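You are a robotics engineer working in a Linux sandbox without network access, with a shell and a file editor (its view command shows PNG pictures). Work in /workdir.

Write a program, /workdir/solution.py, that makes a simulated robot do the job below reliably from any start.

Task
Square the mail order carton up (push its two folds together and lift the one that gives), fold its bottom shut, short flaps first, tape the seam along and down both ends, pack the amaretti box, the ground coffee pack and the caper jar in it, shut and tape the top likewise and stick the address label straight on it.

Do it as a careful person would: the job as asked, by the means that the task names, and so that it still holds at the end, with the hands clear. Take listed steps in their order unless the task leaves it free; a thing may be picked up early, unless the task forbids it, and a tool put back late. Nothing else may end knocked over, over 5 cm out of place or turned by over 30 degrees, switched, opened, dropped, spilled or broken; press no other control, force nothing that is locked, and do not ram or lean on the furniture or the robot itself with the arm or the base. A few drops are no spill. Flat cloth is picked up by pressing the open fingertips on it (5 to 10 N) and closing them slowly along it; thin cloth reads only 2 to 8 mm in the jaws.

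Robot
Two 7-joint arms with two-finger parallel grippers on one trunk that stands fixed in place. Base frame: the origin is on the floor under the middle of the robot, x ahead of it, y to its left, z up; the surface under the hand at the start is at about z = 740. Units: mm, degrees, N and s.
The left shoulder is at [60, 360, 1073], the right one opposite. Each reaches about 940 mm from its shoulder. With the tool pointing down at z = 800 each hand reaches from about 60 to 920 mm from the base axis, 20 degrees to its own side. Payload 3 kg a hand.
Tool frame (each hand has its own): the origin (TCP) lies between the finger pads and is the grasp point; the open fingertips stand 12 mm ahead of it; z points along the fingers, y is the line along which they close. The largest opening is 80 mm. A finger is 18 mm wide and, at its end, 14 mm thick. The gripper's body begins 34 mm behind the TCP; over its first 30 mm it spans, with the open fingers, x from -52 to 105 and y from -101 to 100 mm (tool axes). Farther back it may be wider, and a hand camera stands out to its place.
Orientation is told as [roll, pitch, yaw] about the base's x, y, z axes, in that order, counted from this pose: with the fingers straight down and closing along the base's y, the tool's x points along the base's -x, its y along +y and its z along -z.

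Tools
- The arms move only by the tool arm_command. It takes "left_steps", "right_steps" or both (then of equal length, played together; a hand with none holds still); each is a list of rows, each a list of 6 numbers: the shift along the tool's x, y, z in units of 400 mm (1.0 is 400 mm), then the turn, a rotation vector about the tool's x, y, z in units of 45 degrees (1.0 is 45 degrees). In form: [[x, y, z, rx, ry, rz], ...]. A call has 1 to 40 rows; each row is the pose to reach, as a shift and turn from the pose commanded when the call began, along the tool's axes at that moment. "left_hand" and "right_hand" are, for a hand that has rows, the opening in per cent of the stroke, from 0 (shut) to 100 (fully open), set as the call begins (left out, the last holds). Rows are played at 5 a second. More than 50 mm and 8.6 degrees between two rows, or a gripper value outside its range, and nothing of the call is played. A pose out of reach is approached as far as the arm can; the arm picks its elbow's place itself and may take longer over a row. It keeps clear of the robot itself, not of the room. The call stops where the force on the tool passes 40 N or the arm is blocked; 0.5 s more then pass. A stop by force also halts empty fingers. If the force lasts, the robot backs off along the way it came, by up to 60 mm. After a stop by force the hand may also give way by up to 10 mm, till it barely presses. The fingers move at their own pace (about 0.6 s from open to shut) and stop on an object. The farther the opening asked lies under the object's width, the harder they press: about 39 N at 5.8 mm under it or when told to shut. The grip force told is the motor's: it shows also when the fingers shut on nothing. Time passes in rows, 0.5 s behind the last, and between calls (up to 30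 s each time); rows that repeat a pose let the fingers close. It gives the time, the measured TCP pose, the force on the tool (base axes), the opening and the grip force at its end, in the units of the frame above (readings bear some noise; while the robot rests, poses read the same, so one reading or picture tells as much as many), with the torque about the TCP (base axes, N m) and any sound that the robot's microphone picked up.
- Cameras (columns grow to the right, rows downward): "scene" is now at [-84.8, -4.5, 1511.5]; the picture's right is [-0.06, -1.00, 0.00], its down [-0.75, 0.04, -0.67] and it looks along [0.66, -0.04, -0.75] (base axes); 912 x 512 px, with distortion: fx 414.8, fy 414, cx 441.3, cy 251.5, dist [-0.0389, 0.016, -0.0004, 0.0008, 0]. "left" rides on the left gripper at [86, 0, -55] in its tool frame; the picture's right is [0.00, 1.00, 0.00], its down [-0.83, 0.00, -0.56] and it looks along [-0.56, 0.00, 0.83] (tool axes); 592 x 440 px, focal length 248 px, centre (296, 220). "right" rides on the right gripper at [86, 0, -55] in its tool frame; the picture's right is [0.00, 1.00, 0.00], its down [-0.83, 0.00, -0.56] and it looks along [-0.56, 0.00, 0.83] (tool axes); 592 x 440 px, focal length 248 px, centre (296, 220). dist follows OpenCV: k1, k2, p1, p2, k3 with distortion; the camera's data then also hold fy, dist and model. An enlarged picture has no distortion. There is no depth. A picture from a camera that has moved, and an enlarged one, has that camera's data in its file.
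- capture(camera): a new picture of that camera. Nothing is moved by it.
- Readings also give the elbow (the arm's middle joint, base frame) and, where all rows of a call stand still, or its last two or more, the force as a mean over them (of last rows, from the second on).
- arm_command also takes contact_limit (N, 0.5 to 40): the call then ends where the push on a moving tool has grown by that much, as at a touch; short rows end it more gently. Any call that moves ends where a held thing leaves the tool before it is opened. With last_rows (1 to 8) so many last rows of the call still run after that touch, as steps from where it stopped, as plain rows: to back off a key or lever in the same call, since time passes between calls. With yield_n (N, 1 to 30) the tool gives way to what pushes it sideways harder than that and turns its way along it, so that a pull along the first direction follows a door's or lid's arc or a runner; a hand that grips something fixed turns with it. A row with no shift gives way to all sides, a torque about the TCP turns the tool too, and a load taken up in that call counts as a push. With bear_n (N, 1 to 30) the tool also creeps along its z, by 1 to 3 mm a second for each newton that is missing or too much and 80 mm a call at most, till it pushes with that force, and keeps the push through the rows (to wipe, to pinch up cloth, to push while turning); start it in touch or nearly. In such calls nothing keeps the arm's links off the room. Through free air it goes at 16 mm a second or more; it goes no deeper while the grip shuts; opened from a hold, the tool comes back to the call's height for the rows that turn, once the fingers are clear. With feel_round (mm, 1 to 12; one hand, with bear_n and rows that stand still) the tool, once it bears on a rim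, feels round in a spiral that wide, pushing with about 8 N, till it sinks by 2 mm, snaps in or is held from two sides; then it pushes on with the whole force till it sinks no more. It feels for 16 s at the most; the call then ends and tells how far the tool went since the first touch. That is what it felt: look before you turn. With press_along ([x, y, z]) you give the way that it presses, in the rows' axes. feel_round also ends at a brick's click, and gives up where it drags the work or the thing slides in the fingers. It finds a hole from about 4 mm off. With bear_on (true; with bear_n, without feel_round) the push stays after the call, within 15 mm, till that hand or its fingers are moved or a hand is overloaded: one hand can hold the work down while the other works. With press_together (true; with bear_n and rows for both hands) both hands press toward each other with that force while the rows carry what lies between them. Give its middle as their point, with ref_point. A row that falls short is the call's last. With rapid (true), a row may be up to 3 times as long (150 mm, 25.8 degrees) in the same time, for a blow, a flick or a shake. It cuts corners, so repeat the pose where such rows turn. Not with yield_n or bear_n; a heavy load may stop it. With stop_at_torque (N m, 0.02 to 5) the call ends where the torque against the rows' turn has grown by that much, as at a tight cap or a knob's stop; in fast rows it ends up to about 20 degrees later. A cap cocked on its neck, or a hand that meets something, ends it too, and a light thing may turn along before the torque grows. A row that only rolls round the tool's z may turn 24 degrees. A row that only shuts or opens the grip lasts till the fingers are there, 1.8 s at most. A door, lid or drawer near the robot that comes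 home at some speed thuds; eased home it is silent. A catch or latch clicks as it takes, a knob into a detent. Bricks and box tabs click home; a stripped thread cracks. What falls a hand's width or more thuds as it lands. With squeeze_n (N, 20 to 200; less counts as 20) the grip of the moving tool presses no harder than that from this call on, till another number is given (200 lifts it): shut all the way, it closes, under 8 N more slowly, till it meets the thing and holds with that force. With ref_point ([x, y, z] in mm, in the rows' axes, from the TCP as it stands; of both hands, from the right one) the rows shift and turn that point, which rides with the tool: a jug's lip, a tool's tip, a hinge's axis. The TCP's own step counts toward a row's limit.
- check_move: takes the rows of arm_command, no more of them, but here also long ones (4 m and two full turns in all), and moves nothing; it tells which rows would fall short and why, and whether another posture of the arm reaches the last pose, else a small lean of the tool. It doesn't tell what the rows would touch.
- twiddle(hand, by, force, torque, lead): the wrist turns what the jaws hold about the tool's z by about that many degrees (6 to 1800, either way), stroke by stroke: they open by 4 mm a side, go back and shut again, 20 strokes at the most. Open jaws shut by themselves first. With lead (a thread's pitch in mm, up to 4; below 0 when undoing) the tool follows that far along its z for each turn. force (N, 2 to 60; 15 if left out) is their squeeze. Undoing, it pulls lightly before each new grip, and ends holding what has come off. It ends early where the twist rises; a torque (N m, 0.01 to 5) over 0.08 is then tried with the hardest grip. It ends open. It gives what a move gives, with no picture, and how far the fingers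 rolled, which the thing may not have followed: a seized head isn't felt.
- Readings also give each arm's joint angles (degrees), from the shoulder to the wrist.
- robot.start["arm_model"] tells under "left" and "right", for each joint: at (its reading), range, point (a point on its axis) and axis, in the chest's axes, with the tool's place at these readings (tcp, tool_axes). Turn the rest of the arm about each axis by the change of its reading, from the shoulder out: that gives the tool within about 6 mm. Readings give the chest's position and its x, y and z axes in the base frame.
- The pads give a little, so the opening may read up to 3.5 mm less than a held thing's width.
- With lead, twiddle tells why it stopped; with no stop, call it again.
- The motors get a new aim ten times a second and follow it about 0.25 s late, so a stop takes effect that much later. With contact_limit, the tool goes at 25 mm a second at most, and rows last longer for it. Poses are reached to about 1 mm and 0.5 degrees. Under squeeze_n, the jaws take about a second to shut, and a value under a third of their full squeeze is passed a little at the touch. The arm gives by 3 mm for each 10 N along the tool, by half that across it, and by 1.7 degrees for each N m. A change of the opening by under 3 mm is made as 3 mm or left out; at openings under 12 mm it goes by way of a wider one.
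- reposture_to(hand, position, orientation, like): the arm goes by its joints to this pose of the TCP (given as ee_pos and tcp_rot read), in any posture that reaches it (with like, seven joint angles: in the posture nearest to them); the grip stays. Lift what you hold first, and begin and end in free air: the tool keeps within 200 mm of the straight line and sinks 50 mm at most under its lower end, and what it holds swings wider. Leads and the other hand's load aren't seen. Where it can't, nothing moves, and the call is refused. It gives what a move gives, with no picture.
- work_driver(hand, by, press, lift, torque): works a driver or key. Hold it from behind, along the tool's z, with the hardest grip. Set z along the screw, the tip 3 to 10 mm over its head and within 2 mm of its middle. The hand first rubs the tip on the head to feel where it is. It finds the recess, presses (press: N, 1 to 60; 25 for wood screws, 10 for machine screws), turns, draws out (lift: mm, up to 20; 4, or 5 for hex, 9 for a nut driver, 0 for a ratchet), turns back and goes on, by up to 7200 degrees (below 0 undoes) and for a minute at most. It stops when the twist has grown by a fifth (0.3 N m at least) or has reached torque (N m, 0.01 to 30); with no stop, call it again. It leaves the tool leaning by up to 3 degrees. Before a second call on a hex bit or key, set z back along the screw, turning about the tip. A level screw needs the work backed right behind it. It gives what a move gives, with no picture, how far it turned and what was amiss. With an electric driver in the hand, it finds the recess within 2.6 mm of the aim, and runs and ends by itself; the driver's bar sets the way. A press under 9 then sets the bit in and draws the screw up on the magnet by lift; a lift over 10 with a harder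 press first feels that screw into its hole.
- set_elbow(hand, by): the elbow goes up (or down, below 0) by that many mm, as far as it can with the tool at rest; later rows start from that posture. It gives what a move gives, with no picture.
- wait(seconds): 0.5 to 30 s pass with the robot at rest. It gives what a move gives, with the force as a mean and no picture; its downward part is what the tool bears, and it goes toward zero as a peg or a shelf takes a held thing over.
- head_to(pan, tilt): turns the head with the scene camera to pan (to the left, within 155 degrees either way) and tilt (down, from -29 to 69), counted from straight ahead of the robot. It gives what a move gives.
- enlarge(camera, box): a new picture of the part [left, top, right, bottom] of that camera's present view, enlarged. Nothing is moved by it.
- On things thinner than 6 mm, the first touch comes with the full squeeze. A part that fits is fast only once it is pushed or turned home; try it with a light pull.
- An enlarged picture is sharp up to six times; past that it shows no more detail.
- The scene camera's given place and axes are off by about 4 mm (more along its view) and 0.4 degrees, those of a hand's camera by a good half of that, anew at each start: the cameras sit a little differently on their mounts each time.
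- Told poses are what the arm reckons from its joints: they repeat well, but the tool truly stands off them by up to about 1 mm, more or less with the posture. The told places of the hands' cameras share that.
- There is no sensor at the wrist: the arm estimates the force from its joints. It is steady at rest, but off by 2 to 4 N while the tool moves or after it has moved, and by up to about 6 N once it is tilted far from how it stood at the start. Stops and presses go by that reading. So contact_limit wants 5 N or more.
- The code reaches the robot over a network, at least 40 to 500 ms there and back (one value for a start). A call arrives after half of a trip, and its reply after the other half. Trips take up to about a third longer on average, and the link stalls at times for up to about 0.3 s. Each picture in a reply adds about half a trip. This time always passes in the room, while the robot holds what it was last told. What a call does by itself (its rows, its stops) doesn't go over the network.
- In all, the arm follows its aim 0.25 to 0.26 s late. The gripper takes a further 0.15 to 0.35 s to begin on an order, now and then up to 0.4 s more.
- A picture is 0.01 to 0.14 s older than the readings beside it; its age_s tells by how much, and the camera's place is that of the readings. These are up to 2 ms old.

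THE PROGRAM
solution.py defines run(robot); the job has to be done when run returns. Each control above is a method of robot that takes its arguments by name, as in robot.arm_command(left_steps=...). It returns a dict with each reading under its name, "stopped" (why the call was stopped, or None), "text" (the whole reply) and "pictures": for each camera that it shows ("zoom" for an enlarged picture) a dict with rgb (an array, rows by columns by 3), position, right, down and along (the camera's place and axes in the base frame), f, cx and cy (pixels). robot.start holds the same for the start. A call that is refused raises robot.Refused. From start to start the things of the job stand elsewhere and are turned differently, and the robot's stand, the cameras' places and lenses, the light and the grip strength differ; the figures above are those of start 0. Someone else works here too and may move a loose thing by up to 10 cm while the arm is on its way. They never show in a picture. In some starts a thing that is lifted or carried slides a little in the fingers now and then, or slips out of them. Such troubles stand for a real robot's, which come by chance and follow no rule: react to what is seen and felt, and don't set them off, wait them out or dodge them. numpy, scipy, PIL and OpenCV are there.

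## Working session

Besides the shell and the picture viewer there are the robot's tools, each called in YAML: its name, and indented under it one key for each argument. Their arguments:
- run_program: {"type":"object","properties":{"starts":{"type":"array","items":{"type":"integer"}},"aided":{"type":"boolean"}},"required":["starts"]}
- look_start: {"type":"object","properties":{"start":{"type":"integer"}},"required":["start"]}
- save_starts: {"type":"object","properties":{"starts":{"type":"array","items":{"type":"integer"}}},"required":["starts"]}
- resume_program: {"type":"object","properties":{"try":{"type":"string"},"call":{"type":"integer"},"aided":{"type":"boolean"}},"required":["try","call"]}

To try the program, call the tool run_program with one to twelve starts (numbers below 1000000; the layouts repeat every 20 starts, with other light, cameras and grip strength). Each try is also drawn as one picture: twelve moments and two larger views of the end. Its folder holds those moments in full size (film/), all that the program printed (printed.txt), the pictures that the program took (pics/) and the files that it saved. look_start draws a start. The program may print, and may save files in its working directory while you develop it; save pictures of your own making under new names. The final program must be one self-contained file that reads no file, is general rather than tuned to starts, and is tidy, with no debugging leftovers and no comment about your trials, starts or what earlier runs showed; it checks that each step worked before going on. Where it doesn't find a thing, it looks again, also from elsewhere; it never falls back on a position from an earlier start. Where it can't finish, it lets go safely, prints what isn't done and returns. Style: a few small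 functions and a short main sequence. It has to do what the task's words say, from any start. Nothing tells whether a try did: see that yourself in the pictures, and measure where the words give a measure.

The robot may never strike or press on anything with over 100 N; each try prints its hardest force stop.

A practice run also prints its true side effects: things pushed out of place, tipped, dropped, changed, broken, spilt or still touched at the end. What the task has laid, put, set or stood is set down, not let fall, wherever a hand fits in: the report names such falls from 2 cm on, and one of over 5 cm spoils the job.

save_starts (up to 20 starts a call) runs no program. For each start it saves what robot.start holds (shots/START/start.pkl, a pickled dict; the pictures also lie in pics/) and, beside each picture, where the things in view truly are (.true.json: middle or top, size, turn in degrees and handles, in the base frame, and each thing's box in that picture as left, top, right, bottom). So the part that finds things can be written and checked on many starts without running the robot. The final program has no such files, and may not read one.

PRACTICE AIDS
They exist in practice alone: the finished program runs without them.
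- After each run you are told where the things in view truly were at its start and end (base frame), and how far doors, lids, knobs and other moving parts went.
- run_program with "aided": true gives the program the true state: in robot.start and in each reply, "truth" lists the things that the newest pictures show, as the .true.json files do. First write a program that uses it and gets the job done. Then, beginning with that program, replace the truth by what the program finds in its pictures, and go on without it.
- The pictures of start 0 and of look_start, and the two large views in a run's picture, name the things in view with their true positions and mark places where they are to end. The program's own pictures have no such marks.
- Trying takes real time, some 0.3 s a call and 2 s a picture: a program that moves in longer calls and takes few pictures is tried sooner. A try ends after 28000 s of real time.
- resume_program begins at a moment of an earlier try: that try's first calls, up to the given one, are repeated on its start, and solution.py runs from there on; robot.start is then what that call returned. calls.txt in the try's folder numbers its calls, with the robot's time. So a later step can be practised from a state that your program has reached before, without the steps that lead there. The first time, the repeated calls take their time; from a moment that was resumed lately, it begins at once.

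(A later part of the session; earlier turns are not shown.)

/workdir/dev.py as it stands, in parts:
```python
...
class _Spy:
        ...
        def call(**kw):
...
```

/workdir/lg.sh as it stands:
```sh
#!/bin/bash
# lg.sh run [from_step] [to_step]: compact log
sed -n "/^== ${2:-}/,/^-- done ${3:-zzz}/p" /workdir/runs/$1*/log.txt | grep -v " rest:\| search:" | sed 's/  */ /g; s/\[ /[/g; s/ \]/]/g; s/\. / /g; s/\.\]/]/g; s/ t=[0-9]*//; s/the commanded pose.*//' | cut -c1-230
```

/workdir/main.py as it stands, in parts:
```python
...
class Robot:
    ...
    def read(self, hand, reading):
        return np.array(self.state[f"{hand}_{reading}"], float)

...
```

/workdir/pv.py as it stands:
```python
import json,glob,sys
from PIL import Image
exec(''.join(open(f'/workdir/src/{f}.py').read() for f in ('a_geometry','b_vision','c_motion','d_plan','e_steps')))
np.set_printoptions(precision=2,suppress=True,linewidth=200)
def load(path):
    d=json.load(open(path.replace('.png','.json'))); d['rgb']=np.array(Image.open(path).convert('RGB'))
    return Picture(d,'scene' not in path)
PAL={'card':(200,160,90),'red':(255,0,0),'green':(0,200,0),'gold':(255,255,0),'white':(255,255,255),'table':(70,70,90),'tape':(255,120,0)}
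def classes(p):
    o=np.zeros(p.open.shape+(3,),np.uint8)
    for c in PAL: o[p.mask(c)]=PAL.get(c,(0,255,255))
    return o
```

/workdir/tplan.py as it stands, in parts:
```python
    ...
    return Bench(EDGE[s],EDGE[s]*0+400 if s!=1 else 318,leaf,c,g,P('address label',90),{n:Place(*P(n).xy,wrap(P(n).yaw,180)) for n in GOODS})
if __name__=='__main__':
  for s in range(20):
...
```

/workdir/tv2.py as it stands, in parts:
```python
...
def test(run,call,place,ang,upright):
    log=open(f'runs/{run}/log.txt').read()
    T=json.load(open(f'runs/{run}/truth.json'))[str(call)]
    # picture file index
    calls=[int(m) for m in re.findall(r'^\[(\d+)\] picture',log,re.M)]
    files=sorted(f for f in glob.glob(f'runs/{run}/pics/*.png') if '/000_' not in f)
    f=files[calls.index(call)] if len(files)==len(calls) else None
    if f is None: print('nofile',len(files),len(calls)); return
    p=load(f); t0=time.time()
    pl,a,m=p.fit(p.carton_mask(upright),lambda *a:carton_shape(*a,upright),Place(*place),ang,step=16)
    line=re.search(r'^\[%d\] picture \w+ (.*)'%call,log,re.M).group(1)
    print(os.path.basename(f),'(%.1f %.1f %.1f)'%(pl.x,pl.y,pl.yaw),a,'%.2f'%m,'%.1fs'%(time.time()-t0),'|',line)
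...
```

run_program:
  starts: [0,1,2,3]
  aided: true

```text
start 0: the program ran to its end; ended at 690 s after 343 calls; force stops 0; side effects: parcel right is still touched; parcel back is still touched; picture: runs/055_start0/film.png
truly, at the start (base frame, mm): amaretti box middle [455.0, 7.0, 765.0], turned 80.0 degrees; mail order carton inside top [608.0, -127.0, 818.0], turned -147.0 degrees; ground coffee pack middle [563.0, 95.0, 762.0], turned -106.0 degrees; caper jar middle [456.0, 168.0, 770.0], turned 99.0 degrees; address label middle [725.0, 44.0, 815.0], turned -100.0 degrees; label feeder middle [751.0, 40.0, 777.0], turned -100.0 degrees; mail order carton back top flap middle [561.0, -329.0, 751.0], turned to 0.0 degrees (shut 90.0, open 0.0); mail order carton back wall middle [510.0, -251.0, 751.0], turned to 178.0 degrees (shut 90.0, open 0.0); mail order carton left bottom flap middle [615.0, -74.0, 748.0], turned to 0.0 degrees (shut 90.0, open 0.0); mail order carton front top flap middle [687.0, -247.0, 742.0], turned to 0.0 degrees (shut 90.0, open 0.0); mail order carton right wall middle [480.0, -271.0, 744.0], turned to 2.0 degrees (shut 90.0, open 0.0); mail order carton left top flap middle [714.0, -224.0, 748.0], turned to 0.0 degrees (shut 90.0, open 0.0); mail order carton left wall middle [664.0, -149.0, 748.0], turned to 2.0 degrees (shut 90.0, open 0.0); mail order carton front bottom flap middle [583.0, -90.0, 742.0], turned to 0.0 degrees (shut 90.0, open 0.0); mail order carton back bottom flap middle [458.0, -173.0, 751.0], turned to 0.0 degrees (shut 90.0, open 0.0); red tape gun middle [632.0, -575.0, 769.0], turned 22.0 degrees
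truly, at the end (base frame, mm): mail order carton middle [251.0, -143.0, 808.0], turned -176.0 degrees; amaretti box middle [578.0, 250.0, 765.0], turned -180.0 degrees; mail order carton inside top [220.0, -219.0, 847.0], turned -176.0 degrees; ground coffee pack middle [727.0, 219.0, 762.0], turned 0.0 degrees; caper jar middle [456.0, 168.0, 770.0], turned 99.0 degrees; address label middle [725.0, 44.0, 815.0], turned -100.0 degrees; red tape gun middle [636.0, -574.0, 769.0], turned 21.0 degrees; mail order carton left wall middle [332.0, -214.0, 886.0], turned to 87.4 degrees (shut 90.0, open 0.0); mail order carton back wall middle [252.0, -296.0, 809.0], turned to 92.6 degrees (shut 90.0, open 0.0); mail order carton left bottom flap middle [269.0, -214.0, 896.0], turned to 91.0 degrees (shut 90.0, open 0.0); mail order carton left top flap middle [395.0, -214.0, 821.0], turned to -1.0 degrees (shut 90.0, open 0.0)
truly, parts that move: mail order carton back top flap turns from 90 (shut) to 0 (open) degrees: 0 at the start, -0.9 to 2.5 on the way, 0.9 at the end; mail order carton back wall turns from 90 (shut) to 0 (open) degrees: 178 at the start, 45 to 178 on the way, 92.6 at the end; mail order carton left bottom flap turns from 90 (shut) to 0 (open) degrees: 0 at the start, 0 to 172 on the way, 91 at the end; mail order carton front top flap turns from 90 (shut) to 0 (open) degrees: 0 at the start, 0 to 3.1 on the way, 1 at the end; mail order carton right wall turns from 90 (shut) to 0 (open) degrees: 2 at the start, 2 to 135 on the way, 87.4 at the end; mail order carton left top flap turns from 90 (shut) to 0 (open) degrees: 0 at the start, -1.8 to 0 on the way, -1 at the end; mail order carton left wall turns from 90 (shut) to 0 (open) degrees: 2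 at the start, 2 to 135 on the way, 87.4 at the end; mail order carton front bottom flap turns from 90 (shut) to 0 (open) degrees: 0 at the start, -2.1 to 90.4 on the way, 52.8 at the end
make_room: the flat carton won't slide
tape_bottom: the roller does not meet the carton
tape_bottom: the carton is not to be seen
tape_bottom: the carton is not to be seen
FAILED in tape_bottom call 342 Trouble(Trouble('the carton is not to be seen'))
clock 690.0 real 831 s

start 1: the program ran to its end; ended at 217 s after 99 calls; force stops 0; side effects: none; picture: runs/055_start1/film.png
truly, at the start (base frame, mm): mail order carton middle [522.0, -364.0, 742.0], turned -67.0 degrees; amaretti box middle [505.0, 84.0, 765.0], turned -91.0 degrees; mail order carton inside top [476.0, -384.0, 818.0], turned -67.0 degrees; ground coffee pack middle [533.0, -123.0, 762.0], turned -57.0 degrees; caper jar middle [715.0, -117.0, 770.0], turned 78.0 degrees; address label middle [597.0, 54.0, 815.0], turned -104.0 degrees; label feeder middle [622.0, 48.0, 777.0], turned -104.0 degrees; mail order carton left bottom flap middle [425.0, -367.0, 748.0], turned to 0.0 degrees (shut 90.0, open 0.0); mail order carton front bottom flap middle [435.0, -401.0, 742.0], turned to 0.0 degrees (shut 90.0, open 0.0); mail order carton left wall middle [508.0, -332.0, 748.0], turned to 2.0 degrees (shut 90.0, open 0.0); mail order carton back bottom flap middle [494.0, -539.0, 751.0], turned to 0.0 degrees (shut 90.0, open 0.0); mail order carton back wall middle [580.0, -502.0, 751.0], turned to 178.0 degrees (shut 90.0, open 0.0); mail order carton left top flap middle [591.0, -297.0, 748.0], turned to 0.0 degrees (shut 90.0, open 0.0); mail order carton front top flap middle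 [608.0, -327.0, 742.0], turned to 0.0 degrees (shut 90.0, open 0.0); mail order carton back top flap middle [667.0, -465.0, 751.0], turned to 0.0 degrees (shut 90.0, open 0.0)
truly, at the end (base frame, mm): mail order carton middle [502.0, -210.0, 871.0], turned -75.0 degrees; amaretti box middle [432.0, 99.0, 765.0], turned 0.0 degrees; ground coffee pack middle [642.0, 220.0, 762.0], turned 0.0 degrees; caper jar middle [715.0, -117.0, 770.0], turned 78.0 degrees; address label middle [597.0, 54.0, 815.0], turned -104.0 degrees; mail order carton right bottom flap middle [580.0, -375.0, 961.0], turned to -0.0 degrees (shut 90.0, open 0.0); mail order carton back bottom flap middle [604.0, -324.0, 965.0], turned to -3.0 degrees (shut 90.0, open 0.0); mail order carton right wall middle [580.0, -375.0, 871.0], turned to 24.5 degrees (shut 90.0, open 0.0); mail order carton back wall middle [602.0, -325.0, 871.0], turned to 155.5 degrees (shut 90.0, open 0.0); mail order carton front bottom flap middle [503.0, -210.0, 965.0], turned to 0.3 degrees (shut 90.0, open 0.0); red tape gun middle [566.0, -731.0, 769.0], turned 34.0 degrees; mail order carton right top flap middle [580.0, -374.0, 782.0], turned to 1.2 degrees (shut 90.0, open 0.0); water globe middle [540.0, 660.0, 788.0], turned -90.0 degrees; mail order carton back top flap middle [602.0, -325.0, 778.0], turned to -0.4 degrees (shut 90.0, open 0.0); mail order carton left bottom flap middle [525.0, -160.0, 961.0], turned to 0.0 degrees (shut 90.0, open 0.0)
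truly, parts that move: mail order carton left bottom flap turns from 90 (shut) to 0 (open) degrees: 0 at the start, 0 to 0 on the way, 0 at the end; mail order carton front bottom flap turns from 90 (shut) to 0 (open) degrees: 0 at the start, 0 to 0.3 on the way, 0.3 at the end; mail order carton left wall turns from 90 (shut) to 0 (open) degrees: 2 at the start, 2 to 98.2 on the way, 24.1 at the end; mail order carton back bottom flap turns from 90 (shut) to 0 (open) degrees: 0 at the start, -13.9 to 0 on the way, -3 at the end; mail order carton back wall turns from 90 (shut) to 0 (open) degrees: 178 at the start, 81.8 to 178 on the way, 155.5 at the end; mail order carton left top flap turns from 90 (shut) to 0 (open) degrees: 0 at the start, -1.8 to 0 on the way, -1.4 at the end; mail order carton front top flap turns from 90 (shut) to 0 (open) degrees: 0 at the start, 0 to 2.3 on the way, 2.1 at the end; mail order carton back top flap turns from 90 (shut) to 0 (open) degrees: 0 at the start, -0.9 to 0 on the way, -0.4 at the end
stand_carton_up: a pose is out of reach
stand_carton_up: a pose is out of reach
stand_carton_up: a pose is out of reach
FAILED in stand_carton_up call 98 Trouble(OutOfReach('a pose is out of reach'))
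clock 216.8 real 227 s

start 2: the program ran to its end; ended at 222 s after 103 calls; force stops 0; side effects: none; picture: runs/055_start2/film.png
truly, at the start (base frame, mm): mail order carton middle [697.0, -173.0, 742.0], turned -109.0 degrees; amaretti box middle [608.0, 103.0, 765.0], turned 94.0 degrees; mail order carton inside top [650.0, -157.0, 818.0], turned -109.0 degrees; ground coffee pack middle [705.0, 99.0, 762.0], turned -86.0 degrees; caper jar middle [637.0, 291.0, 770.0], turned 78.0 degrees; address label middle [803.0, 166.0, 815.0], turned -92.0 degrees; mail order carton back bottom flap middle [560.0, -286.0, 751.0], turned to 0.0 degrees (shut 90.0, open 0.0); mail order carton front bottom flap middle [608.0, -143.0, 742.0], turned to 0.0 degrees (shut 90.0, open 0.0); mail order carton back wall middle [649.0, -315.0, 751.0], turned to 178.0 degrees (shut 90.0, open 0.0); mail order carton left bottom flap middle [623.0, -111.0, 748.0], turned to 0.0 degrees (shut 90.0, open 0.0); mail order carton left wall middle [708.0, -140.0, 748.0], turned to 2.0 degrees (shut 90.0, open 0.0); mail order carton right bottom flap middle [553.0, -320.0, 744.0], turned to -0.0 degrees (shut 90.0, open 0.0); mail order carton back top flap middle [738.0, -345.0, 751.0], turned to 0.0 degrees (shut 90.0, open 0.0); mail order carton left top flap middle [793.0, -168.0, 748.0], turned to 0.0 degrees (shut 90.0, open 0.0); mail order carton front top flap middle [786.0, -203.0, 742.0], turned to 0.0 degrees (shut 90.0, open 0.0); label feeder middle [829.0, 165.0, 777.0], turned -92.0 degrees
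truly, at the end (base frame, mm): mail order carton middle [586.0, -127.0, 871.0], turned -97.0 degrees; amaretti box middle [756.0, 340.0, 765.0], turned 180.0 degrees; ground coffee pack middle [634.0, 160.0, 762.0], turned 0.0 degrees; caper jar middle [637.0, 291.0, 770.0], turned 78.0 degrees; address label middle [803.0, 166.0, 815.0], turned -92.0 degrees; mail order carton right bottom flap middle [594.0, -308.0, 961.0], turned to -0.0 degrees (shut 90.0, open 0.0); mail order carton back bottom flap middle [633.0, -271.0, 965.0], turned to -0.8 degrees (shut 90.0, open 0.0); mail order carton right wall middle [594.0, -309.0, 871.0], turned to 23.6 degrees (shut 90.0, open 0.0); mail order carton back wall middle [633.0, -271.0, 871.0], turned to 156.4 degrees (shut 90.0, open 0.0); mail order carton right top flap middle [595.0, -308.0, 782.0], turned to 1.0 degrees (shut 90.0, open 0.0)
truly, parts that move: mail order carton back bottom flap turns from 90 (shut) to 0 (open) degrees: 0 at the start, -12.5 to 0 on the way, -0.8 at the end; mail order carton front bottom flap turns from 90 (shut) to 0 (open) degrees: 0 at the start, 0 to 0 on the way, 0 at the end; mail order carton back wall turns from 90 (shut) to 0 (open) degrees: 178 at the start, 82.9 to 178 on the way, 156.4 at the end; mail order carton left bottom flap turns from 90 (shut) to 0 (open) degrees: 0 at the start, 0 to 0 on the way, 0 at the end; mail order carton left wall turns from 90 (shut) to 0 (open) degrees: 2 at the start, 2 to 97.1 on the way, 23.6 at the end; mail order carton right bottom flap turns from 90 (shut) to 0 (open) degrees: -0 at the start, -0 to -0 on the way, -0 at the end; mail order carton back top flap turns from 90 (shut) to 0 (open) degrees: 0 at the start, -0.6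 to 0 on the way, -0.5 at the end; mail order carton left top flap turns from 90 (shut) to 0 (open) degrees: 0 at the start, -1.6 to 0 on the way, -1.4 at the end
stand_carton_up: a pose is out of reach
stand_carton_up: a pose is out of reach
stand_carton_up: a pose is out of reach
FAILED in stand_carton_up call 102 Trouble(OutOfReach('a pose is out of reach'))
clock 221.7 real 220 s

start 3: the program ran to its end; ended at 529 s after 220 calls; force stops 0; side effects: none; picture: runs/055_start3/film.png
truly, at the start (base frame, mm): mail order carton middle [531.0, -133.0, 742.0], turned -67.0 degrees; amaretti box middle [442.0, 70.0, 765.0], turned -83.0 degrees; mail order carton inside top [485.0, -152.0, 818.0], turned -67.0 degrees; ground coffee pack middle [538.0, 68.0, 762.0], turned -64.0 degrees; caper jar middle [614.0, 214.0, 770.0], turned -123.0 degrees; address label middle [682.0, 86.0, 815.0], turned -79.0 degrees; label feeder middle [708.0, 90.0, 777.0], turned -79.0 degrees; mail order carton back wall middle [589.0, -271.0, 751.0], turned to 178.0 degrees (shut 90.0, open 0.0); mail order carton back bottom flap middle [502.0, -307.0, 751.0], turned to 0.0 degrees (shut 90.0, open 0.0); mail order carton back top flap middle [675.0, -235.0, 751.0], turned to 0.0 degrees (shut 90.0, open 0.0); mail order carton front bottom flap middle [445.0, -169.0, 742.0], turned to 0.0 degrees (shut 90.0, open 0.0); mail order carton left wall middle [518.0, -100.0, 748.0], turned to 2.0 degrees (shut 90.0, open 0.0); mail order carton left bottom flap middle [435.0, -135.0, 748.0], turned to 0.0 degrees (shut 90.0, open 0.0); mail order carton left top flap middle [601.0, -66.0, 748.0], turned to 0.0 degrees (shut 90.0, open 0.0); mail order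 carton front top flap middle [618.0, -97.0, 742.0], turned to 0.0 degrees (shut 90.0, open 0.0)
truly, at the end (base frame, mm): mail order carton middle [523.0, -105.0, 871.0], turned -169.0 degrees; amaretti box middle [488.0, 160.0, 765.0], turned -1.0 degrees; ground coffee pack middle [489.0, 310.0, 762.0], turned 0.0 degrees; caper jar middle [614.0, 214.0, 770.0], turned -123.0 degrees; address label middle [682.0, 86.0, 815.0], turned -79.0 degrees; mail order carton back bottom flap middle [539.0, -227.0, 950.0], turned to 53.2 degrees (shut 90.0, open 0.0); mail order carton back wall middle [545.0, -257.0, 871.0], turned to 92.6 degrees (shut 90.0, open 0.0); mail order carton right bottom flap middle [462.0, -196.0, 922.0], turned to 91.4 degrees (shut 90.0, open 0.0); mail order carton right wall middle [424.0, -202.0, 871.0], turned to 87.4 degrees (shut 90.0, open 0.0)
truly, parts that move: mail order carton back wall turns from 90 (shut) to 0 (open) degrees: 178 at the start, 45 to 178 on the way, 92.6 at the end; mail order carton back bottom flap turns from 90 (shut) to 0 (open) degrees: 0 at the start, -13.4 to 90.2 on the way, 53.2 at the end; mail order carton back top flap turns from 90 (shut) to 0 (open) degrees: 0 at the start, -0.8 to 1.3 on the way, 1.2 at the end; mail order carton front bottom flap turns from 90 (shut) to 0 (open) degrees: 0 at the start, -2.2 to 90.3 on the way, 53.3 at the end; mail order carton left wall turns from 90 (shut) to 0 (open) degrees: 2 at the start, 2 to 135 on the way, 87.4 at the end; mail order carton left bottom flap turns from 90 (shut) to 0 (open) degrees: 0 at the start, -0.3 to 170.3 on the way, 89.7 at the end; mail order carton left top flap turns from 90 (shut) to 0 (open) degrees: 0 at the start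, -1.5 to 0 on the way, -1.3 at the end; mail order carton front top flap turns from 90 (shut) to 0 (open) degrees: 0 at the start, 0 to 2 on the way, 1.5 at the end
tape_bottom: the tape gun has slid in the fingers
tape_bottom: the tape gun has slid in the fingers
tape_bottom: the tape gun has slid in the fingers
FAILED in tape_bottom call 219 Trouble(Trouble('the tape gun has slid in the fingers'))
clock 528.9 real 644 s
```

```bash
cd /workdir; ./lg.sh 055_start1 stand_carton_up | head -30; echo; ./lg.sh 055_start2 stand_carton_up | head -24
```

```text
== stand_carton_up
[61] picture right bbf=0 btf=0 bw=140 fbf=0 ftf=0 lbf=0 ltf=0 lw=39 I[472.0, -250.0, 818.0] -74.0
 saw carton (538.4 -291.3 105.7) [39] match 0.97
[63] stand_carton_up:776 l p[484.7 -307.1 1021.9] r[0 0 -73] F[-0.8 -1 1.4] T[31 -2 1] o48.4 e1139 
!! TROUBLE <run_path>.OutOfReach: a pose is out of reach
[64] picture scene bbf=0 btf=0 bw=140 fbf=0 ftf=0 lbf=0 ltf=0 lw=39 rbf=0 I[472.0, -250.0, 818.0] -74.0
[65] let_go:445 l p[484.6 -306.9 1022.3] r[0 0 -73] F[-0.3 -2.2 1.6] T[42 2 3] o60.3 e1139 
[66] let_go:446 l p[483.6 -304.5 1032.3] r[0 0 -73] F[-0.1 -1.5 1.3] T[32 2 -2] o60.3 e1152 
[67] let_go:445 r p[448.7 -558.2 1098.2] r[0 0 0] F[-0.2 -0.6 0] T[8 -11 -7] o71.9 e1393 
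[68] let_go:446 r p[448.5 -558 1158.6] r[0 0 0] F[-1 1.1 -1.5] T[-16 -9 -12] o71.9 e1392 
[73] picture right bbf=0 btf=0 bw=140 fbf=0 ftf=0 lbf=0 ltf=0 lw=39 rbf=0 I[472.0, -250.0, 818.0] -74.0
 saw carton (538.4 -290.3 105.7) [39] match 0.97
[75] stand_carton_up:776 l p[482.1 -308 1016.1] r[0 0 -74] F[1.9 -0.2 0.8] T[19 10 -3] o48.4 e1140 
!! TROUBLE <run_path>.OutOfReach: a pose is out of reach
[76] picture scene bbf=0 btf=0 bw=140 fbf=0 ftf=0 lbf=0 ltf=0 lw=39 rbf=0 I[472.0, -250.0, 818.0] -74.0
[77] let_go:445 l p[482.3 -307.9 1016.2] r[0 0 -74] F[1.8 0 0.9] T[17 9 -2] o60.3 e1140 
[78] let_go:446 l p[481.5 -306.5 1026.3] r[0 0 -74] F[-1 0.4 2.4] T[13 -19 4] o60.3 e1148 
[79] let_go:445 r p[450.6 -559.6 1100.5] r[0 0 0] F[-0.4 0.2 0.2] T[-9 9 -3] o80.0 e1393 
[80] let_go:446 r p[450.7 -559.4 1160.7] r[0 0 0] F[-0.5 1 0.2] T[1 8 4] o80.0 e1392 
[85] picture right bbf=0 btf=0 bw=140 fbf=0 ftf=0 lbf=0 ltf=0 lw=39 rbf=0 I[472.0, -250.0, 818.0] -74.0
 saw carton (538.7 -291.6 105.7) [38.7] match 0.97
[87] stand_carton_up:776 l p[373.1 -341.6 898.9] r[54 0 -74] F[1 -3 3] T[39 25 -2] o48.4 e1176 
[88] stand_carton_up:777 l p[426.1 -328.4 841.9] r[55 0 -74] F[0.7 -2.7 2.5] T[24 15 12] o48.4 e1139 
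[89] stand_carton_up:778 l p[426.1 -327.9 841.9] r[56 0 -75] F[0.6 -1.1 3.9] T[26 3 -16] o3.5 e1139 
[90] stand_carton_up:780 l p[519.1 -300.3 991.5] r[8 0 -74] F[1 -1.8 5] T[53 17 -13] o3.5 e1124 
!! TROUBLE <run_path>.OutOfReach: a pose is out of reach
[91] picture scene bbf=-5 btf=0 bw=164 fbf=0 ftf=2 lbf=0 lw=15 rbf=0 rtf=1 rw=15 C[514 -282 872.5] yaw 104.7
[92] let_go:445 l p[520.4 -300.7 991.5] r[8 0 -74] F[-0.8 -1 1.6] T[22 -3 -9] o15.4 e1123 
[93] let_go:446 l p[518.9 -299.7 1001.1] r[8 0 -74] F[0.1 -2 -0.3] T[29 -7 -6] o15.4 e1140 
[94] let_go:445 r p[450.5 -560.4 1100.3] r[0 0 0] F[0 0 0.8] T[8 -1 1] o80.0 e1393 

== stand_carton_up
[63] picture right bbf=0 btf=0 bw=141 fbf=0 ftf=0 lbf=0 ltf=0 lw=38 I[588.0, -148.0, 818.0] -97.0
 saw carton (628.3 -214.5 83.4) [40.6] match 0.98
[65] stand_carton_up:776 l p[457.7 -200.1 901.5] r[55 0 -97] F[-1.6 -2.5 -0.5] T[41 -21 50] o48.1 e1302 
[66] stand_carton_up:777 l p[510.8 -206.1 847.8] r[55 0 -97] F[-0.5 -3.4 0.8] T[28 -21 54] o48.1 e1253 
[67] stand_carton_up:778 l p[510.9 -206.1 847.9] r[56 0 -97] F[0.2 -4 0.4] T[37 -61 45] o3.1 e1253 
[68] stand_carton_up:780 l p[618.6 -218.6 1003.4] r[3 0 -97] F[-0.2 -2.2 1] T[26 -5 -9] o2.9 e1141 
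!! TROUBLE <run_path>.OutOfReach: a pose is out of reach
[69] picture scene bbf=-1 btf=0 bw=158 fbf=0 ftf=1 lbf=0 lw=21 rbf=0 rtf=1 rw=21 C[601.5 -197.5 873.5] yaw 81.9
[70] let_go:445 l p[618.8 -218.5 1003.4] r[3 0 -97] F[-0.2 -1.3 0.2] T[12 0 -4] o15.0 e1138 
[71] let_go:446 l p[615.8 -217.2 1022.9] r[4 0 -97] F[1 -1.3 0] T[12 10 -2] o15.0 e1136 
[72] let_go:445 r p[448.4 -558.7 1100] r[0 0 0] F[1.6 -0.6 0.5] T[14 22 8] o72.0 e1392 
[73] let_go:446 r p[448.4 -558.9 1160.4] r[0 0 0] F[1.3 0.2 -0.3] T[-12 23 -1] o72.0 e1390 
[78] picture right bbf=0 btf=0 bw=156 fbf=0 ftf=1 lbf=0 lw=23 rbf=0 rtf=1 rw=23 C[609.5 -199 871] yaw 82.0
 saw carton (713.1 -172.0 83.4) [3.7] match 0.86
[80] stand_carton_up:776 l p[652.3 -163.4 1020.3] r[0 0 -95] F[-0.3 -0.4 0.1] T[12 8 -8] o47.8 e1135 
!! TROUBLE <run_path>.OutOfReach: a pose is out of reach
[81] picture scene bbf=0 btf=0 bw=156 fbf=0 ftf=1 lbf=0 ltf=-1 lw=23 rbf=0 rw=23 C[609.5 -199 871] yaw 82.0
[82] let_go:445 l p[652.2 -163.5 1020.1] r[0 0 -96] F[-0.4 -0.3 0.5] T[1 7 -1] o59.9 e1134 
[83] let_go:446 l p[651 -162.4 1029.7] r[0 0 -96] F[-1.2 -0.5 0.3] T[5 -1 -9] o59.9 e1143 
[84] let_go:445 r p[449.3 -558.7 1100.2] r[0 0 0] F[1.4 1 0.3] T[-11 25 -2] o80.0 e1393 
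[85] let_go:446 r p[448.5 -558.6 1160.2] r[0 0 0] F[1.7 0.4 0.4] T[-7 30 3] o80.0 e1392 
[90] picture right bbf=0 btf=0 bw=156 fbf=0 ftf=1 lbf=0 ltf=-1 lw=23 rbf=0 rtf=1 rw=23 C[609.5 -199 871] yaw 82.0
[92] picture right bbf=0 btf=0 bw=156 fbf=0 ftf=1 lbf=0 ltf=-1 lw=23 rbf=0 rw=23 C[609.5 -199 871] yaw 82.0
```

```bash
cd /workdir && ./lg.sh 055_start0 tape_bottom | head -60; echo; ./lg.sh 055_start3 tape_bottom | grep -E "slid|held|saw|TROUBLE|run_tape|take_gun" | head -40
```

```text
== tape_bottom
[189] picture right bbf=43 btf=1 bw=92 fbf=42 ftf=1 lbf=92 ltf=-1 lw=87 rbf=91 rw=87 C[549 -179 871] yaw 10.3
 saw carton (551.2 -180.2 10.5) [87.6 94.8 45.3] match 0.97
[191] hold_long_flaps:963 l p[483.4 -192.7 1010.8] r[0 0 10] F[2.1 -0.3 -0.9] T[-12 6 2] o80.1 e1286 
[192] hold_long_flaps:964 l p[483.8 -192.6 982.2] r[0 0 10] F[0.8 0.8 1.1] T[-20 6 2] o80.1 e1279 
[193] hold_long_flaps:967 l p[483.7 -192.9 978.4] r[0 0 10] F[1.2 -0.2 1.6] T[-17 -4 2] o62.2 e1278 
[194] hold_long_flaps:967 l p[483.8 -193.7 972.3] r[0 0 10] F[1.3 0.4 4.6] T[-48 -1 -6] o51.2 e1276 
[195] hold_long_flaps:967 l p[483.8 -193.6 963.5] r[0 0 10] F[2.6 1 5.9] T[-38 12 -8] o41.1 e1273 
[196] hold_long_flaps:967 l p[483.6 -193.4 954.2] r[0 0 10] F[0 0.6 7.1] T[-16 -1 -2] o35.0 e1271 
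[197] hold_long_flaps:967 l p[483.8 -193.8 942.3] r[0 0 10] F[0.9 0.5 9.5] T[-27 14 15] o31.5 e1267 
[198] hold_long_flaps:968 r p[611 -343.2 1116] r[0 0 100] F[-1.6 0.1 -0.3] T[8 -32 5] o80.1 e1390 
[199] picture right bbf=90 btf=1 bw=92 fbf=90 ftf=1 lbf=92 ltf=-1 lw=87 rbf=90 I[552.0, -179.0, 921.0] -170.0
 held at (550.5 -173.2 10.5) match 0.91
[201] picture right bbf=90 btf=1 bw=92 fbf=90 ftf=1 lbf=92 ltf=-1 lw=87 rbf=90 rtf=1 I[552.0, -179.0, 921.0] -170.0
 saw tape gun (633.3 -575.7 21.1) match 0.40
[202] take_gun:939 r p[602.7 -603.8 826.8] r[0 0 21] F[0.2 -1 -1.1] T[28 1 0] o52.0 e1307 
[203] take_gun:940 r p[602.7 -604.3 767.5] r[0 0 21] F[1.5 -0.8 -0.4] T[39 8 0] o52.0 e1274 
[204] take_gun:941 r p[602.6 -604.2 766.6] r[0 0 21] F[1.7 -0.1 -1.3] T[0 11 3] o21.9 e1274 
[205] picture right bbf=90 btf=1 bw=92 fbf=90 ftf=1 lbf=92 ltf=-1 lw=87 rbf=90 I[552.0, -179.0, 921.0] -170.0
[206] run_tape:985 r p[602.3 -603.9 827.5] r[0 0 21] F[1 0.2 -5] T[3 31 2] o21.9 e1307 
[207] run_tape:986 r p[601.4 -604.9 1026.3] r[0 0 21] F[0.2 -0.1 -4.5] T[-2 25 0] o21.9 e1368 
[208] run_tape:987 r p[726.8 -141.2 1064.3] r[146 90 67] F[-3.4 2.6 -5.4] T[23 20 -28] o21.9 e1250 
[209] picture right bbf=90 btf=1 bw=92 fbf=90 ftf=1 lbf=92 ltf=-1 lw=87 rbf=90 I[552.0, -179.0, 921.0] -170.0
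 slid 0.055 of 47925
[210] run_tape:989 r p[710.3 -143.7 1064.6] r[-9 90 -89] F[-3 2.1 -4.3] T[4 -5 -36] o21.9 e1265 
[211] run_tape:990 r p[701.4 -145.4 1065.3] r[86 89 7] F[-0.8 3.5 -3.8] T[16 -54 -42] o21.9 e1273 
[212] run_tape:991 r p[659 -153.3 1129.5] r[91 80 11] F[-3.5 3.5 -6.3] T[39 19 -34] o21.9 e1324 
[213] run_tape:992 l p[483.6 -193.8 941.3] r[0 0 10] F[0.9 0.7 7.8] T[-34 12 -6] o31.6 e1267 | r p[659 -153.1 1129.4] r[90 80 11] F[-3.7 3.6 -6.4] T[42 20 -35] o21.9 e1324 
[214] run_tape:994 r p[658.9 -153.3 1128.6] r[90 80 11] F[-3.7 3.4 -6.2] T[34 9 -36] o21.9 e1324 
[215] run_tape:995 l p[483.6 -193.8 941.3] r[0 0 10] F[0.8 0.7 7.8] T[-33 12 -5] o31.6 e1267 | r p[658.9 -153.3 1128.4] r[90 80 11] F[-3.3 3.1 -5.7] T[30 4 -31] o21.9 e1324 
[216] run_tape:994 r p[659.7 -153.3 1126.3] r[90 80 11] F[-2.9 3.9 -5.7] T[25 13 -24] o21.9 e1322 
[217] run_tape:995 l p[483.6 -193.8 941.3] r[0 0 10] F[0.9 0.7 7.8] T[-33 13 -6] o31.6 e1267 | r p[659.6 -153.3 1126.5] r[90 80 11] F[-2.7 4 -5.9] T[27 15 -20] o21.9 e1322 
[218] run_tape:994 r p[659.8 -153.2 1125.4] r[90 80 11] F[-2.8 3.4 -5.6] T[21 17 -21] o21.9 e1322 
[219] run_tape:995 l p[483.6 -193.8 941.3] r[0 0 10] F[0.9 0.7 7.9] T[-33 12 -6] o31.6 e1267 | r p[659.8 -153.2 1125.3] r[90 80 11] F[-3.1 3.4 -5.5] T[24 20 -24] o21.9 e1322 
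[220] run_tape:994 r p[659.9 -152.3 1123.5] r[90 80 11] F[-2.8 3.3 -6.2] T[25 8 -22] o21.9 e1322 
[221] run_tape:995 l p[483.6 -193.8 941.3] r[0 0 10] F[0.9 0.7 7.8] T[-33 12 -7] o31.6 e1267 | r p[659.9 -152.4 1123.6] r[90 80 11] F[-2.9 3.4 -6.1] T[23 9 -25] o21.9 e1322 
[222] run_tape:994 r p[660.7 -152.7 1122.3] r[90 80 11] F[-2 3.3 -5.3] T[2 6 -24] o21.9 e1321 
[223] run_tape:995 l p[483.6 -193.8 941.3] r[0 0 10] F[0.9 0.6 7.9] T[-32 13 -8] o31.6 e1267 | r p[660.7 -152.7 1122.3] r[90 80 11] F[-2.3 3.1 -4.9] T[2 2 -29] o21.9 e1321 
[224] run_tape:994 r p[660.8 -152.3 1121.6] r[91 80 11] F[-1.9 3.8 -2.6] T[11 -8 -29] o21.9 e1319 
[225] run_tape:995 l p[483.6 -193.8 941.3] r[0 0 10] F[1 0.6 7.8] T[-33 13 -6] o31.6 e1267 | r p[660.8 -152.3 1121.4] r[91 79 11] F[-1.4 4 -1.8] T[13 -16 -29] o21.9 e1319 
[226] run_tape:994 r p[661.3 -152.3 1120.5] r[91 79 11] F[-1.5 3.9 -0.1] T[12 -33 -34] o21.9 e1319 
[227] run_tape:995 l p[483.6 -193.8 941.3] r[0 0 10] F[1 0.7 7.8] T[-34 13 -6] o31.6 e1267 | r p[661.2 -152.3 1120.5] r[91 79 11] F[-1.4 4.3 -0.3] T[13 -35 -35] o21.9 e1319 
[228] run_tape:994 r p[662.1 -152.3 1118.7] r[91 79 11] F[-0.5 4.7 -1.2] T[31 -52 -40] o21.9 e1319 
[229] run_tape:995 l p[483.6 -193.8 941.3] r[0 0 10] F[0.9 0.7 7.8] T[-34 13 -5] o31.6 e1267 | r p[662.1 -152.3 1118.6] r[91 79 11] F[-0.6 4.7 -1.1] T[28 -53 -40] o21.9 e1319 
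[230] run_tape:994 r p[662 -152.2 1117.7] r[90 78 11] F[1.1 4.5 -2] T[33 -68 -22] o21.9 e1319 
[231] run_tape:995 l p[483.5 -193.8 941.3] r[0 0 10] F[0.8 0.7 7.9] T[-36 12 -5] o31.6 e1267 | r p[662 -152.2 1117.6] r[90 78 11] F[0.9 4.5 -2] T[31 -66 -23] o21.9 e1319 
[232] tape_seam:1039 r p[660.3 -303 1236.2] r[90 80 11] F[-3.9 2.5 -5.6] T[13 25 -48] o21.9 e1332 
[233] return_gun:953 r p[602.4 -603.9 797.5] r[0 0 21] F[0.5 -2.2 -2.8] T[10 25 -1] o21.9 e1291 
[234] return_gun:954 r p[602.3 -604.2 767.7] r[0 0 21] F[0.5 -1.4 -4.4] T[11 18 0] o21.9 e1275 
[235] return_gun:955 r p[602.6 -604.3 767.6] r[0 0 21] F[0.7 1.2 -0.9] T[16 -12 -7] o52.0 e1274 
[236] return_gun:956 r p[601.9 -605.2 826.4] r[0 0 21] F[-0.2 -0.5 0] T[8 -15 -6] o52.0 e1306 
!! TROUBLE <run_path>.Trouble: the roller does not meet the carton
[238] picture scene bbf=90 btf=1 bw=92 fbf=90 ftf=1 lbf=91 ltf=-1 lw=87 rbf=90 rtf=1 rw=87 C[549 -179 871] yaw 10.3
[239] let_go:445 l p[483.6 -194.7 945.2] r[0 0 10] F[2 1.2 3.8] T[-41 22 1] o42.8 e1265 
[240] let_go:446 l p[483.1 -192.3 996.6] r[0 0 10] F[2.1 1.3 -0.7] T[-44 4 -12] o43.2 e1283 
[241] let_go:445 r p[450.2 -560.2 1098] r[0 0 0] F[0.8 -0.3 -0.5] T[16 -9 9] o63.9 e1396 
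[242] let_go:446 r p[450.1 -560.4 1157.8] r[0 0 0] F[0.9 -0.7 -0.9] T[22 -8 2] o63.9 e1396 
[246] picture right bbf=53 btf=1 bw=92 fbf=53 ftf=1 lbf=91 lw=87 rbf=89 rtf=1 rw=87 C[548 -179.5 871] yaw 10.6
 saw carton (551.5 -180.2 10.5) [87.3 94.6 56.5] match 0.97
[248] hold_long_flaps:963 l p[482.3 -193.4 1013.5] r[0 0 11] F[0.9 0.8 -0.5] T[-30 -9 0] o80.1 e1283 

 saw carton (533.5 -180.8 11.1) [87.6 96.6 44.8] match 0.97
 held at (536.2 -178.8 11.1) match 0.90
 saw tape gun (769.6 -620.8 -4.2) err -1.4 -0.8 -0.2 match 0.44
[129] take_gun:939 r p[729 -633.5 829.2] r[0 0 -4] F[1.2 -1.9 -0.3] T[20 3 -11] o52.1 e1217 
[130] take_gun:940 r p[728.4 -633.8 769.8] r[0 0 -4] F[1.7 -0.7 -2.1] T[7 -1 3] o52.1 e1183 
[131] take_gun:941 r p[729.2 -633.9 769.9] r[0 0 -4] F[1.9 -0.4 -2.1] T[4 9 0] o22.1 e1183 
[133] run_tape:985 r p[728.4 -633.8 829] r[0 0 -4] F[1.5 -1.3 -5.4] T[15 31 -9] o22.1 e1216 
[134] run_tape:986 r p[727.9 -634.4 1028.6] r[0 0 -4] F[1.9 -1.3 -4.2] T[17 50 -3] o22.1 e1282 
[135] run_tape:987 r p[711.6 -145 1065.3] r[37 90 -42] F[-4.1 -5.2 -2.4] T[-19 2 -50] o22.1 e1271 
 slid 1.428 of 43920
!! TROUBLE <run_path>.Trouble: the tape gun has slid in the fingers
 saw carton (533.2 -180.8 10.8) [87.6 90.9 55.3] match 0.97
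 held at (536.2 -178.8 10.2) match 0.90
 saw tape gun (770.1 -619.3 -4.0) err -1.9 -0.3 -0.0 match 0.43
[164] take_gun:939 r p[730 -632.1 829.5] r[0 0 -4] F[2 -2.3 -1.5] T[37 12 -1] o52.1 e1207 
[165] take_gun:940 r p[729.4 -632.6 768.8] r[0 0 -4] F[1.3 -2.6 0] T[38 -4 8] o52.1 e1173 
[166] take_gun:941 r p[729.2 -632.3 769.1] r[0 0 -4] F[1.8 -3.5 -0.8] T[43 -2 -4] o22.1 e1174 
[168] run_tape:985 r p[728.7 -632.2 829.1] r[0 0 -4] F[1.5 -2.3 -5.7] T[32 45 -21] o22.1 e1210 
[169] run_tape:986 r p[728.6 -632.6 1028.1] r[0 0 -4] F[2.4 -1.7 -5.6] T[31 39 -5] o22.1 e1277 
[170] run_tape:987 r p[711.8 -146.1 1065] r[77 90 -3] F[-4.3 -5.8 -3.9] T[8 -7 -43] o22.1 e1271 
 slid 0.329 of 56517
!! TROUBLE <run_path>.Trouble: the tape gun has slid in the fingers
 saw carton (533.2 -180.5 10.8) [87.6 89.4 55.5] match 0.97
 held at (535.0 -179.0 10.8) match 0.90
 saw tape gun (770.7 -618.5 -3.9) err -2.3 -0.5 0.1 match 0.44
[199] take_gun:939 r p[729 -631.9 829.4] r[0 0 -4] F[1.6 -1 -0.9] T[16 18 -9] o52.1 e1208 
[200] take_gun:940 r p[729.3 -632 769] r[0 0 -4] F[1.2 -2.3 -1.2] T[37 3 15] o52.1 e1175 
[201] take_gun:941 r p[729 -631.7 769.1] r[0 0 -4] F[0.8 -1 -1.3] T[8 3 8] o22.1 e1174 
[203] run_tape:985 r p[729.1 -632.3 828.7] r[0 0 -4] F[0.8 -2.5 -4.8] T[24 34 -13] o22.1 e1207 
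[204] run_tape:986 r p[728.8 -631.8 1027.8] r[0 0 -4] F[1.6 -1.5 -7.2] T[21 47 8] o22.1 e1278 
[205] run_tape:987 r p[710.5 -145.3 1064.3] r[82 90 2] F[-4.4 -4.4 -3] T[-17 -4 -54] o22.1 e1272 
 slid 1.372 of 45368
!! TROUBLE <run_path>.Trouble: the tape gun has slid in the fingers
 run_tape(robot, bench.carton, bench.rim, grasped)
 File "solution.py", line 988, in run_tape
 require(not has_slid(grasped, robot.picture(RIGHT)), "the tape gun has slid in the fingers")
<run_path>.Trouble: the tape gun has slid in the fingers
<run_path>.Trouble: the tape gun has slid in the fingers
```

```bash
cd /workdir && cat > pic.py <<'E'
# pic.py RUN call... : paths of the pictures taken at these calls
import sys,re,glob
def path(run,call):
    d=glob.glob(f'/workdir/runs/{run}*')[0]
    log=open(d+'/log.txt').read()
    calls=[int(m) for m in re.findall(r'^\[(\d+)\] picture',log,re.M)]
    files=sorted(f for f in glob.glob(d+'/pics/*.png') if '/000_' not in f)
    return files[calls.index(call)-len(calls)] if len(files)>=len(calls) else files[calls.index(call)]
if __name__=='__main__': print(' '.join(path(sys.argv[1],int(c)) for c in sys.argv[2:]))
E
ls runs/055_start3/pics | head -60 | tr '\n' ' '; grep -o "^\[[0-9]*\] picture [a-z]*" runs/055_start3/log.txt | tr '\n' ' '; head -30 runs/055_start3/calls.txt
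```

```text
000_left.json 000_left.png 000_right.json 000_right.png 000_scene.json 000_scene.png 003_scene.json 003_scene.png 005_right.json 005_right.png 007_right.json 007_right.png 012_left.json 012_left.png 014_left.json 014_left.png 029_right.json 029_right.png 033_left.json 033_left.png 035_left.json 035_left.png 051_right.json 051_right.png 053_right.json 053_right.png 070_right.json 070_right.png 072_right.json 072_right.png 086_right.json 086_right.png 088_right.json 088_right.png 104_right.json 104_right.png 106_right.json 106_right.png 120_right.json 120_right.png 122_right.json 122_right.png 132_right.json 132_right.png 134_right.json 134_right.png 143_right.json 143_right.png 145_right.json 145_right.png 157_right.json 157_right.png 159_right.json 159_right.png 164_right.json 164_right.png 168_right.json 168_right.png 176_scene.json 176_scene.png [3] picture scene [5] picture right [7] picture right [10] picture left [12] picture left [23] picture right [26] picture left [28] picture left [39] picture right [41] picture right [53] picture right [55] picture right [66] picture right [68] picture right [81] picture right [83] picture right [94] picture right [96] picture right [104] picture right [106] picture right [114] picture right [116] picture right [126] picture right [128] picture right [132] picture right [136] picture right [143] picture scene [151] picture right [161] picture right [163] picture right [167] picture right [171] picture right [178] picture scene [186] picture right [196] picture right [198] picture right [202] picture right [206] picture right [213] picture scene [220] picture scene 1 2.3 s arm_command
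2 3.6 s head_to
3 3.8 s capture
4 6.7 s arm_command
5 6.9 s capture
6 8.7 s arm_command
7 9.0 s capture
8 12.6 s arm_command
9 15.5 s arm_command
10 15.8 s capture
11 18.5 s arm_command
12 18.8 s capture
13 20.0 s arm_command
14 22.6 s arm_command
15 25.6 s arm_command
16 26.9 s arm_command
17 30.9 s arm_command
18 32.8 s arm_command
19 35.4 s arm_command
20 37.2 s arm_command
21 39.5 s arm_command
22 42.8 s arm_command
23 43.1 s capture
24 47.4 s arm_command
25 50.7 s arm_command
26 50.9 s capture
27 54.0 s arm_command
28 54.3 s capture
29 56.2 s arm_command
30 58.8 s arm_command
```

```bash
cd /workdir && cat > t2.py <<'E'
exec(open('pv.py').read())
ims=[]
for f in sys.argv[1:]:
    p=load(f); ims.append(np.vstack([np.array(Image.open(f).convert('RGB')),classes(p)]))
Image.fromarray(np.hstack(ims)).save('v/m.png')
E
python3 t2.py runs/055_start3/pics/164_right.png runs/055_start3/pics/168_right.png runs/055_start3/pics/157_right.png
```

```text
(no output)
```

View /workdir/v/m.png

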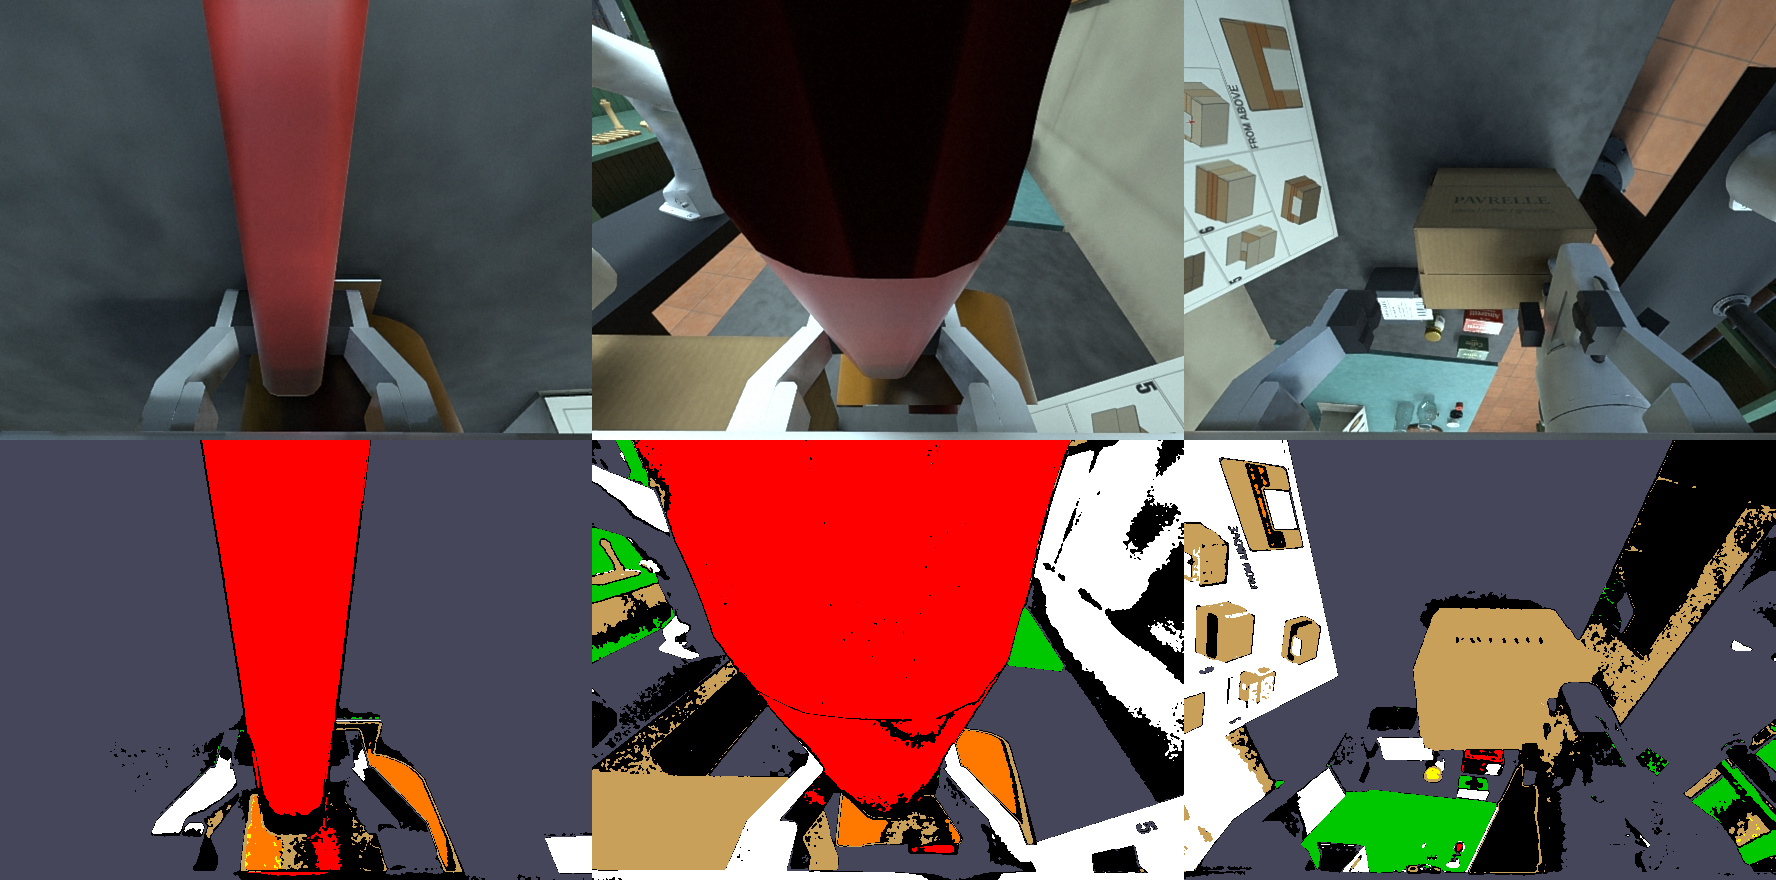

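```bash
cd /workdir && ./lg.sh 052_start9 tape_bottom tape_bottom | grep -E "run_tape|take_gun|saw" | sed 's/ l p.*| r/ r/' | head -48; ./lg.sh 054_start9 tape_top tape_top | grep -E "run_tape|take_gun|saw" | sed 's/ l p.*| r/ r/' | sed -n 8,28p
```

```text
[262] run_tape:931 r p[661 -149.4 1053.4] r[91 80 10] F[-3.3 0.2 -5] T[-16 4 -46] o21.9 e1303 
[263] run_tape:932 r p[661 -149.4 1053.6] r[90 80 10] F[-3.3 0.2 -4.9] T[-16 3 -46] o21.9 e1303 
[264] run_tape:931 r p[662 -149.5 1052.1] r[90 80 10] F[-3.6 0 -4.5] T[-11 7 -54] o21.9 e1303 
[265] run_tape:932 r p[661.9 -149.5 1052.1] r[90 80 10] F[-3.5 0.1 -3.8] T[-12 4 -53] o21.9 e1303 
[266] run_tape:931 r p[661.8 -149.2 1052] r[90 80 9] F[-3.6 0.1 0.6] T[-18 6 -54] o21.9 e1303 
[267] run_tape:932 r p[661.8 -149.2 1052] r[90 80 9] F[-3.5 0.2 1.1] T[-16 4 -53] o21.9 e1303 
[268] run_tape:931 r p[661.7 -149 1051.7] r[90 80 9] F[-3.6 0.1 3] T[-21 5 -53] o21.9 e1303 
[269] run_tape:932 r p[661.7 -149 1051.7] r[90 80 9] F[-3.6 0.2 2.8] T[-20 5 -53] o21.9 e1303 
[270] run_tape:937 r p[623.9 -155.8 1051.6] r[90 80 10] F[-1.1 1.9 1.1] T[9 0 -29] o21.9 e1325 
[271] run_tape:938 l p[482.8 -180.8 891.6] r[0 0 10] F[-1.5 -0.4 1.6] T[22 -41 9] o32.4 e1264 
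[272] run_tape:939 l p[454.9 -13.4 952.7] r[0 0 9] F[-1.1 -1.1 1] T[5 -21 29] o80.1 e1370 
[273] run_tape:940 r p[460.3 -183.1 1050.7] r[90 74 10] F[-1.4 1.3 4.6] T[-13 -17 -43] o21.9 e1386 
[274] run_tape:941 l p[567.1 -76.6 913.9] r[0 -40 -81] F[-0.7 1 0.4] T[7 -16 31] o80.1 e1244 
[275] run_tape:942 l p[571 -105.9 878.2] r[0 -40 -80] F[-0.3 2.6 0.8] T[-10 -8 8] o80.1 e1221 
[276] run_tape:943 l p[572.1 -105.2 869.2] r[0 -40 -80] F[-3 4.2 17.2] T[-12 -7 32] o79.8 e1216 
[277] run_tape:944 r p[340.9 -202.7 987.3] r[90 49 9] F[-5.4 -0.9 -5.4] T[-12 75 -36] o22.5 e1393 
[278] run_tape:944 r p[334.8 -204.2 958] r[90 47 10] F[-8.7 -1.3 -2.1] T[-30 70 -35] o22.2 e1384 
[279] run_tape:946 r p[385.6 -195.1 986.1] r[90 67 10] F[-15 0.4 6.3] T[-30 86 -44] o22.5 e1384 
[280] run_tape:947 r p[369.8 -198.6 984] r[90 66 9] F[-1.7 0.9 -5.5] T[-13 13 -29] o22.5 e1387 
[281] run_tape:948 r p[358.6 -269 1003.8] r[90 66 9] F[-2.5 0.3 -6] T[-1 21 -38] o22.5 e1391 
[282] run_tape:949 l p[572 -85.5 891.3] r[0 -40 -80] F[-0.1 1.2 1] T[8 -11 21] o80.1 e1230 
```

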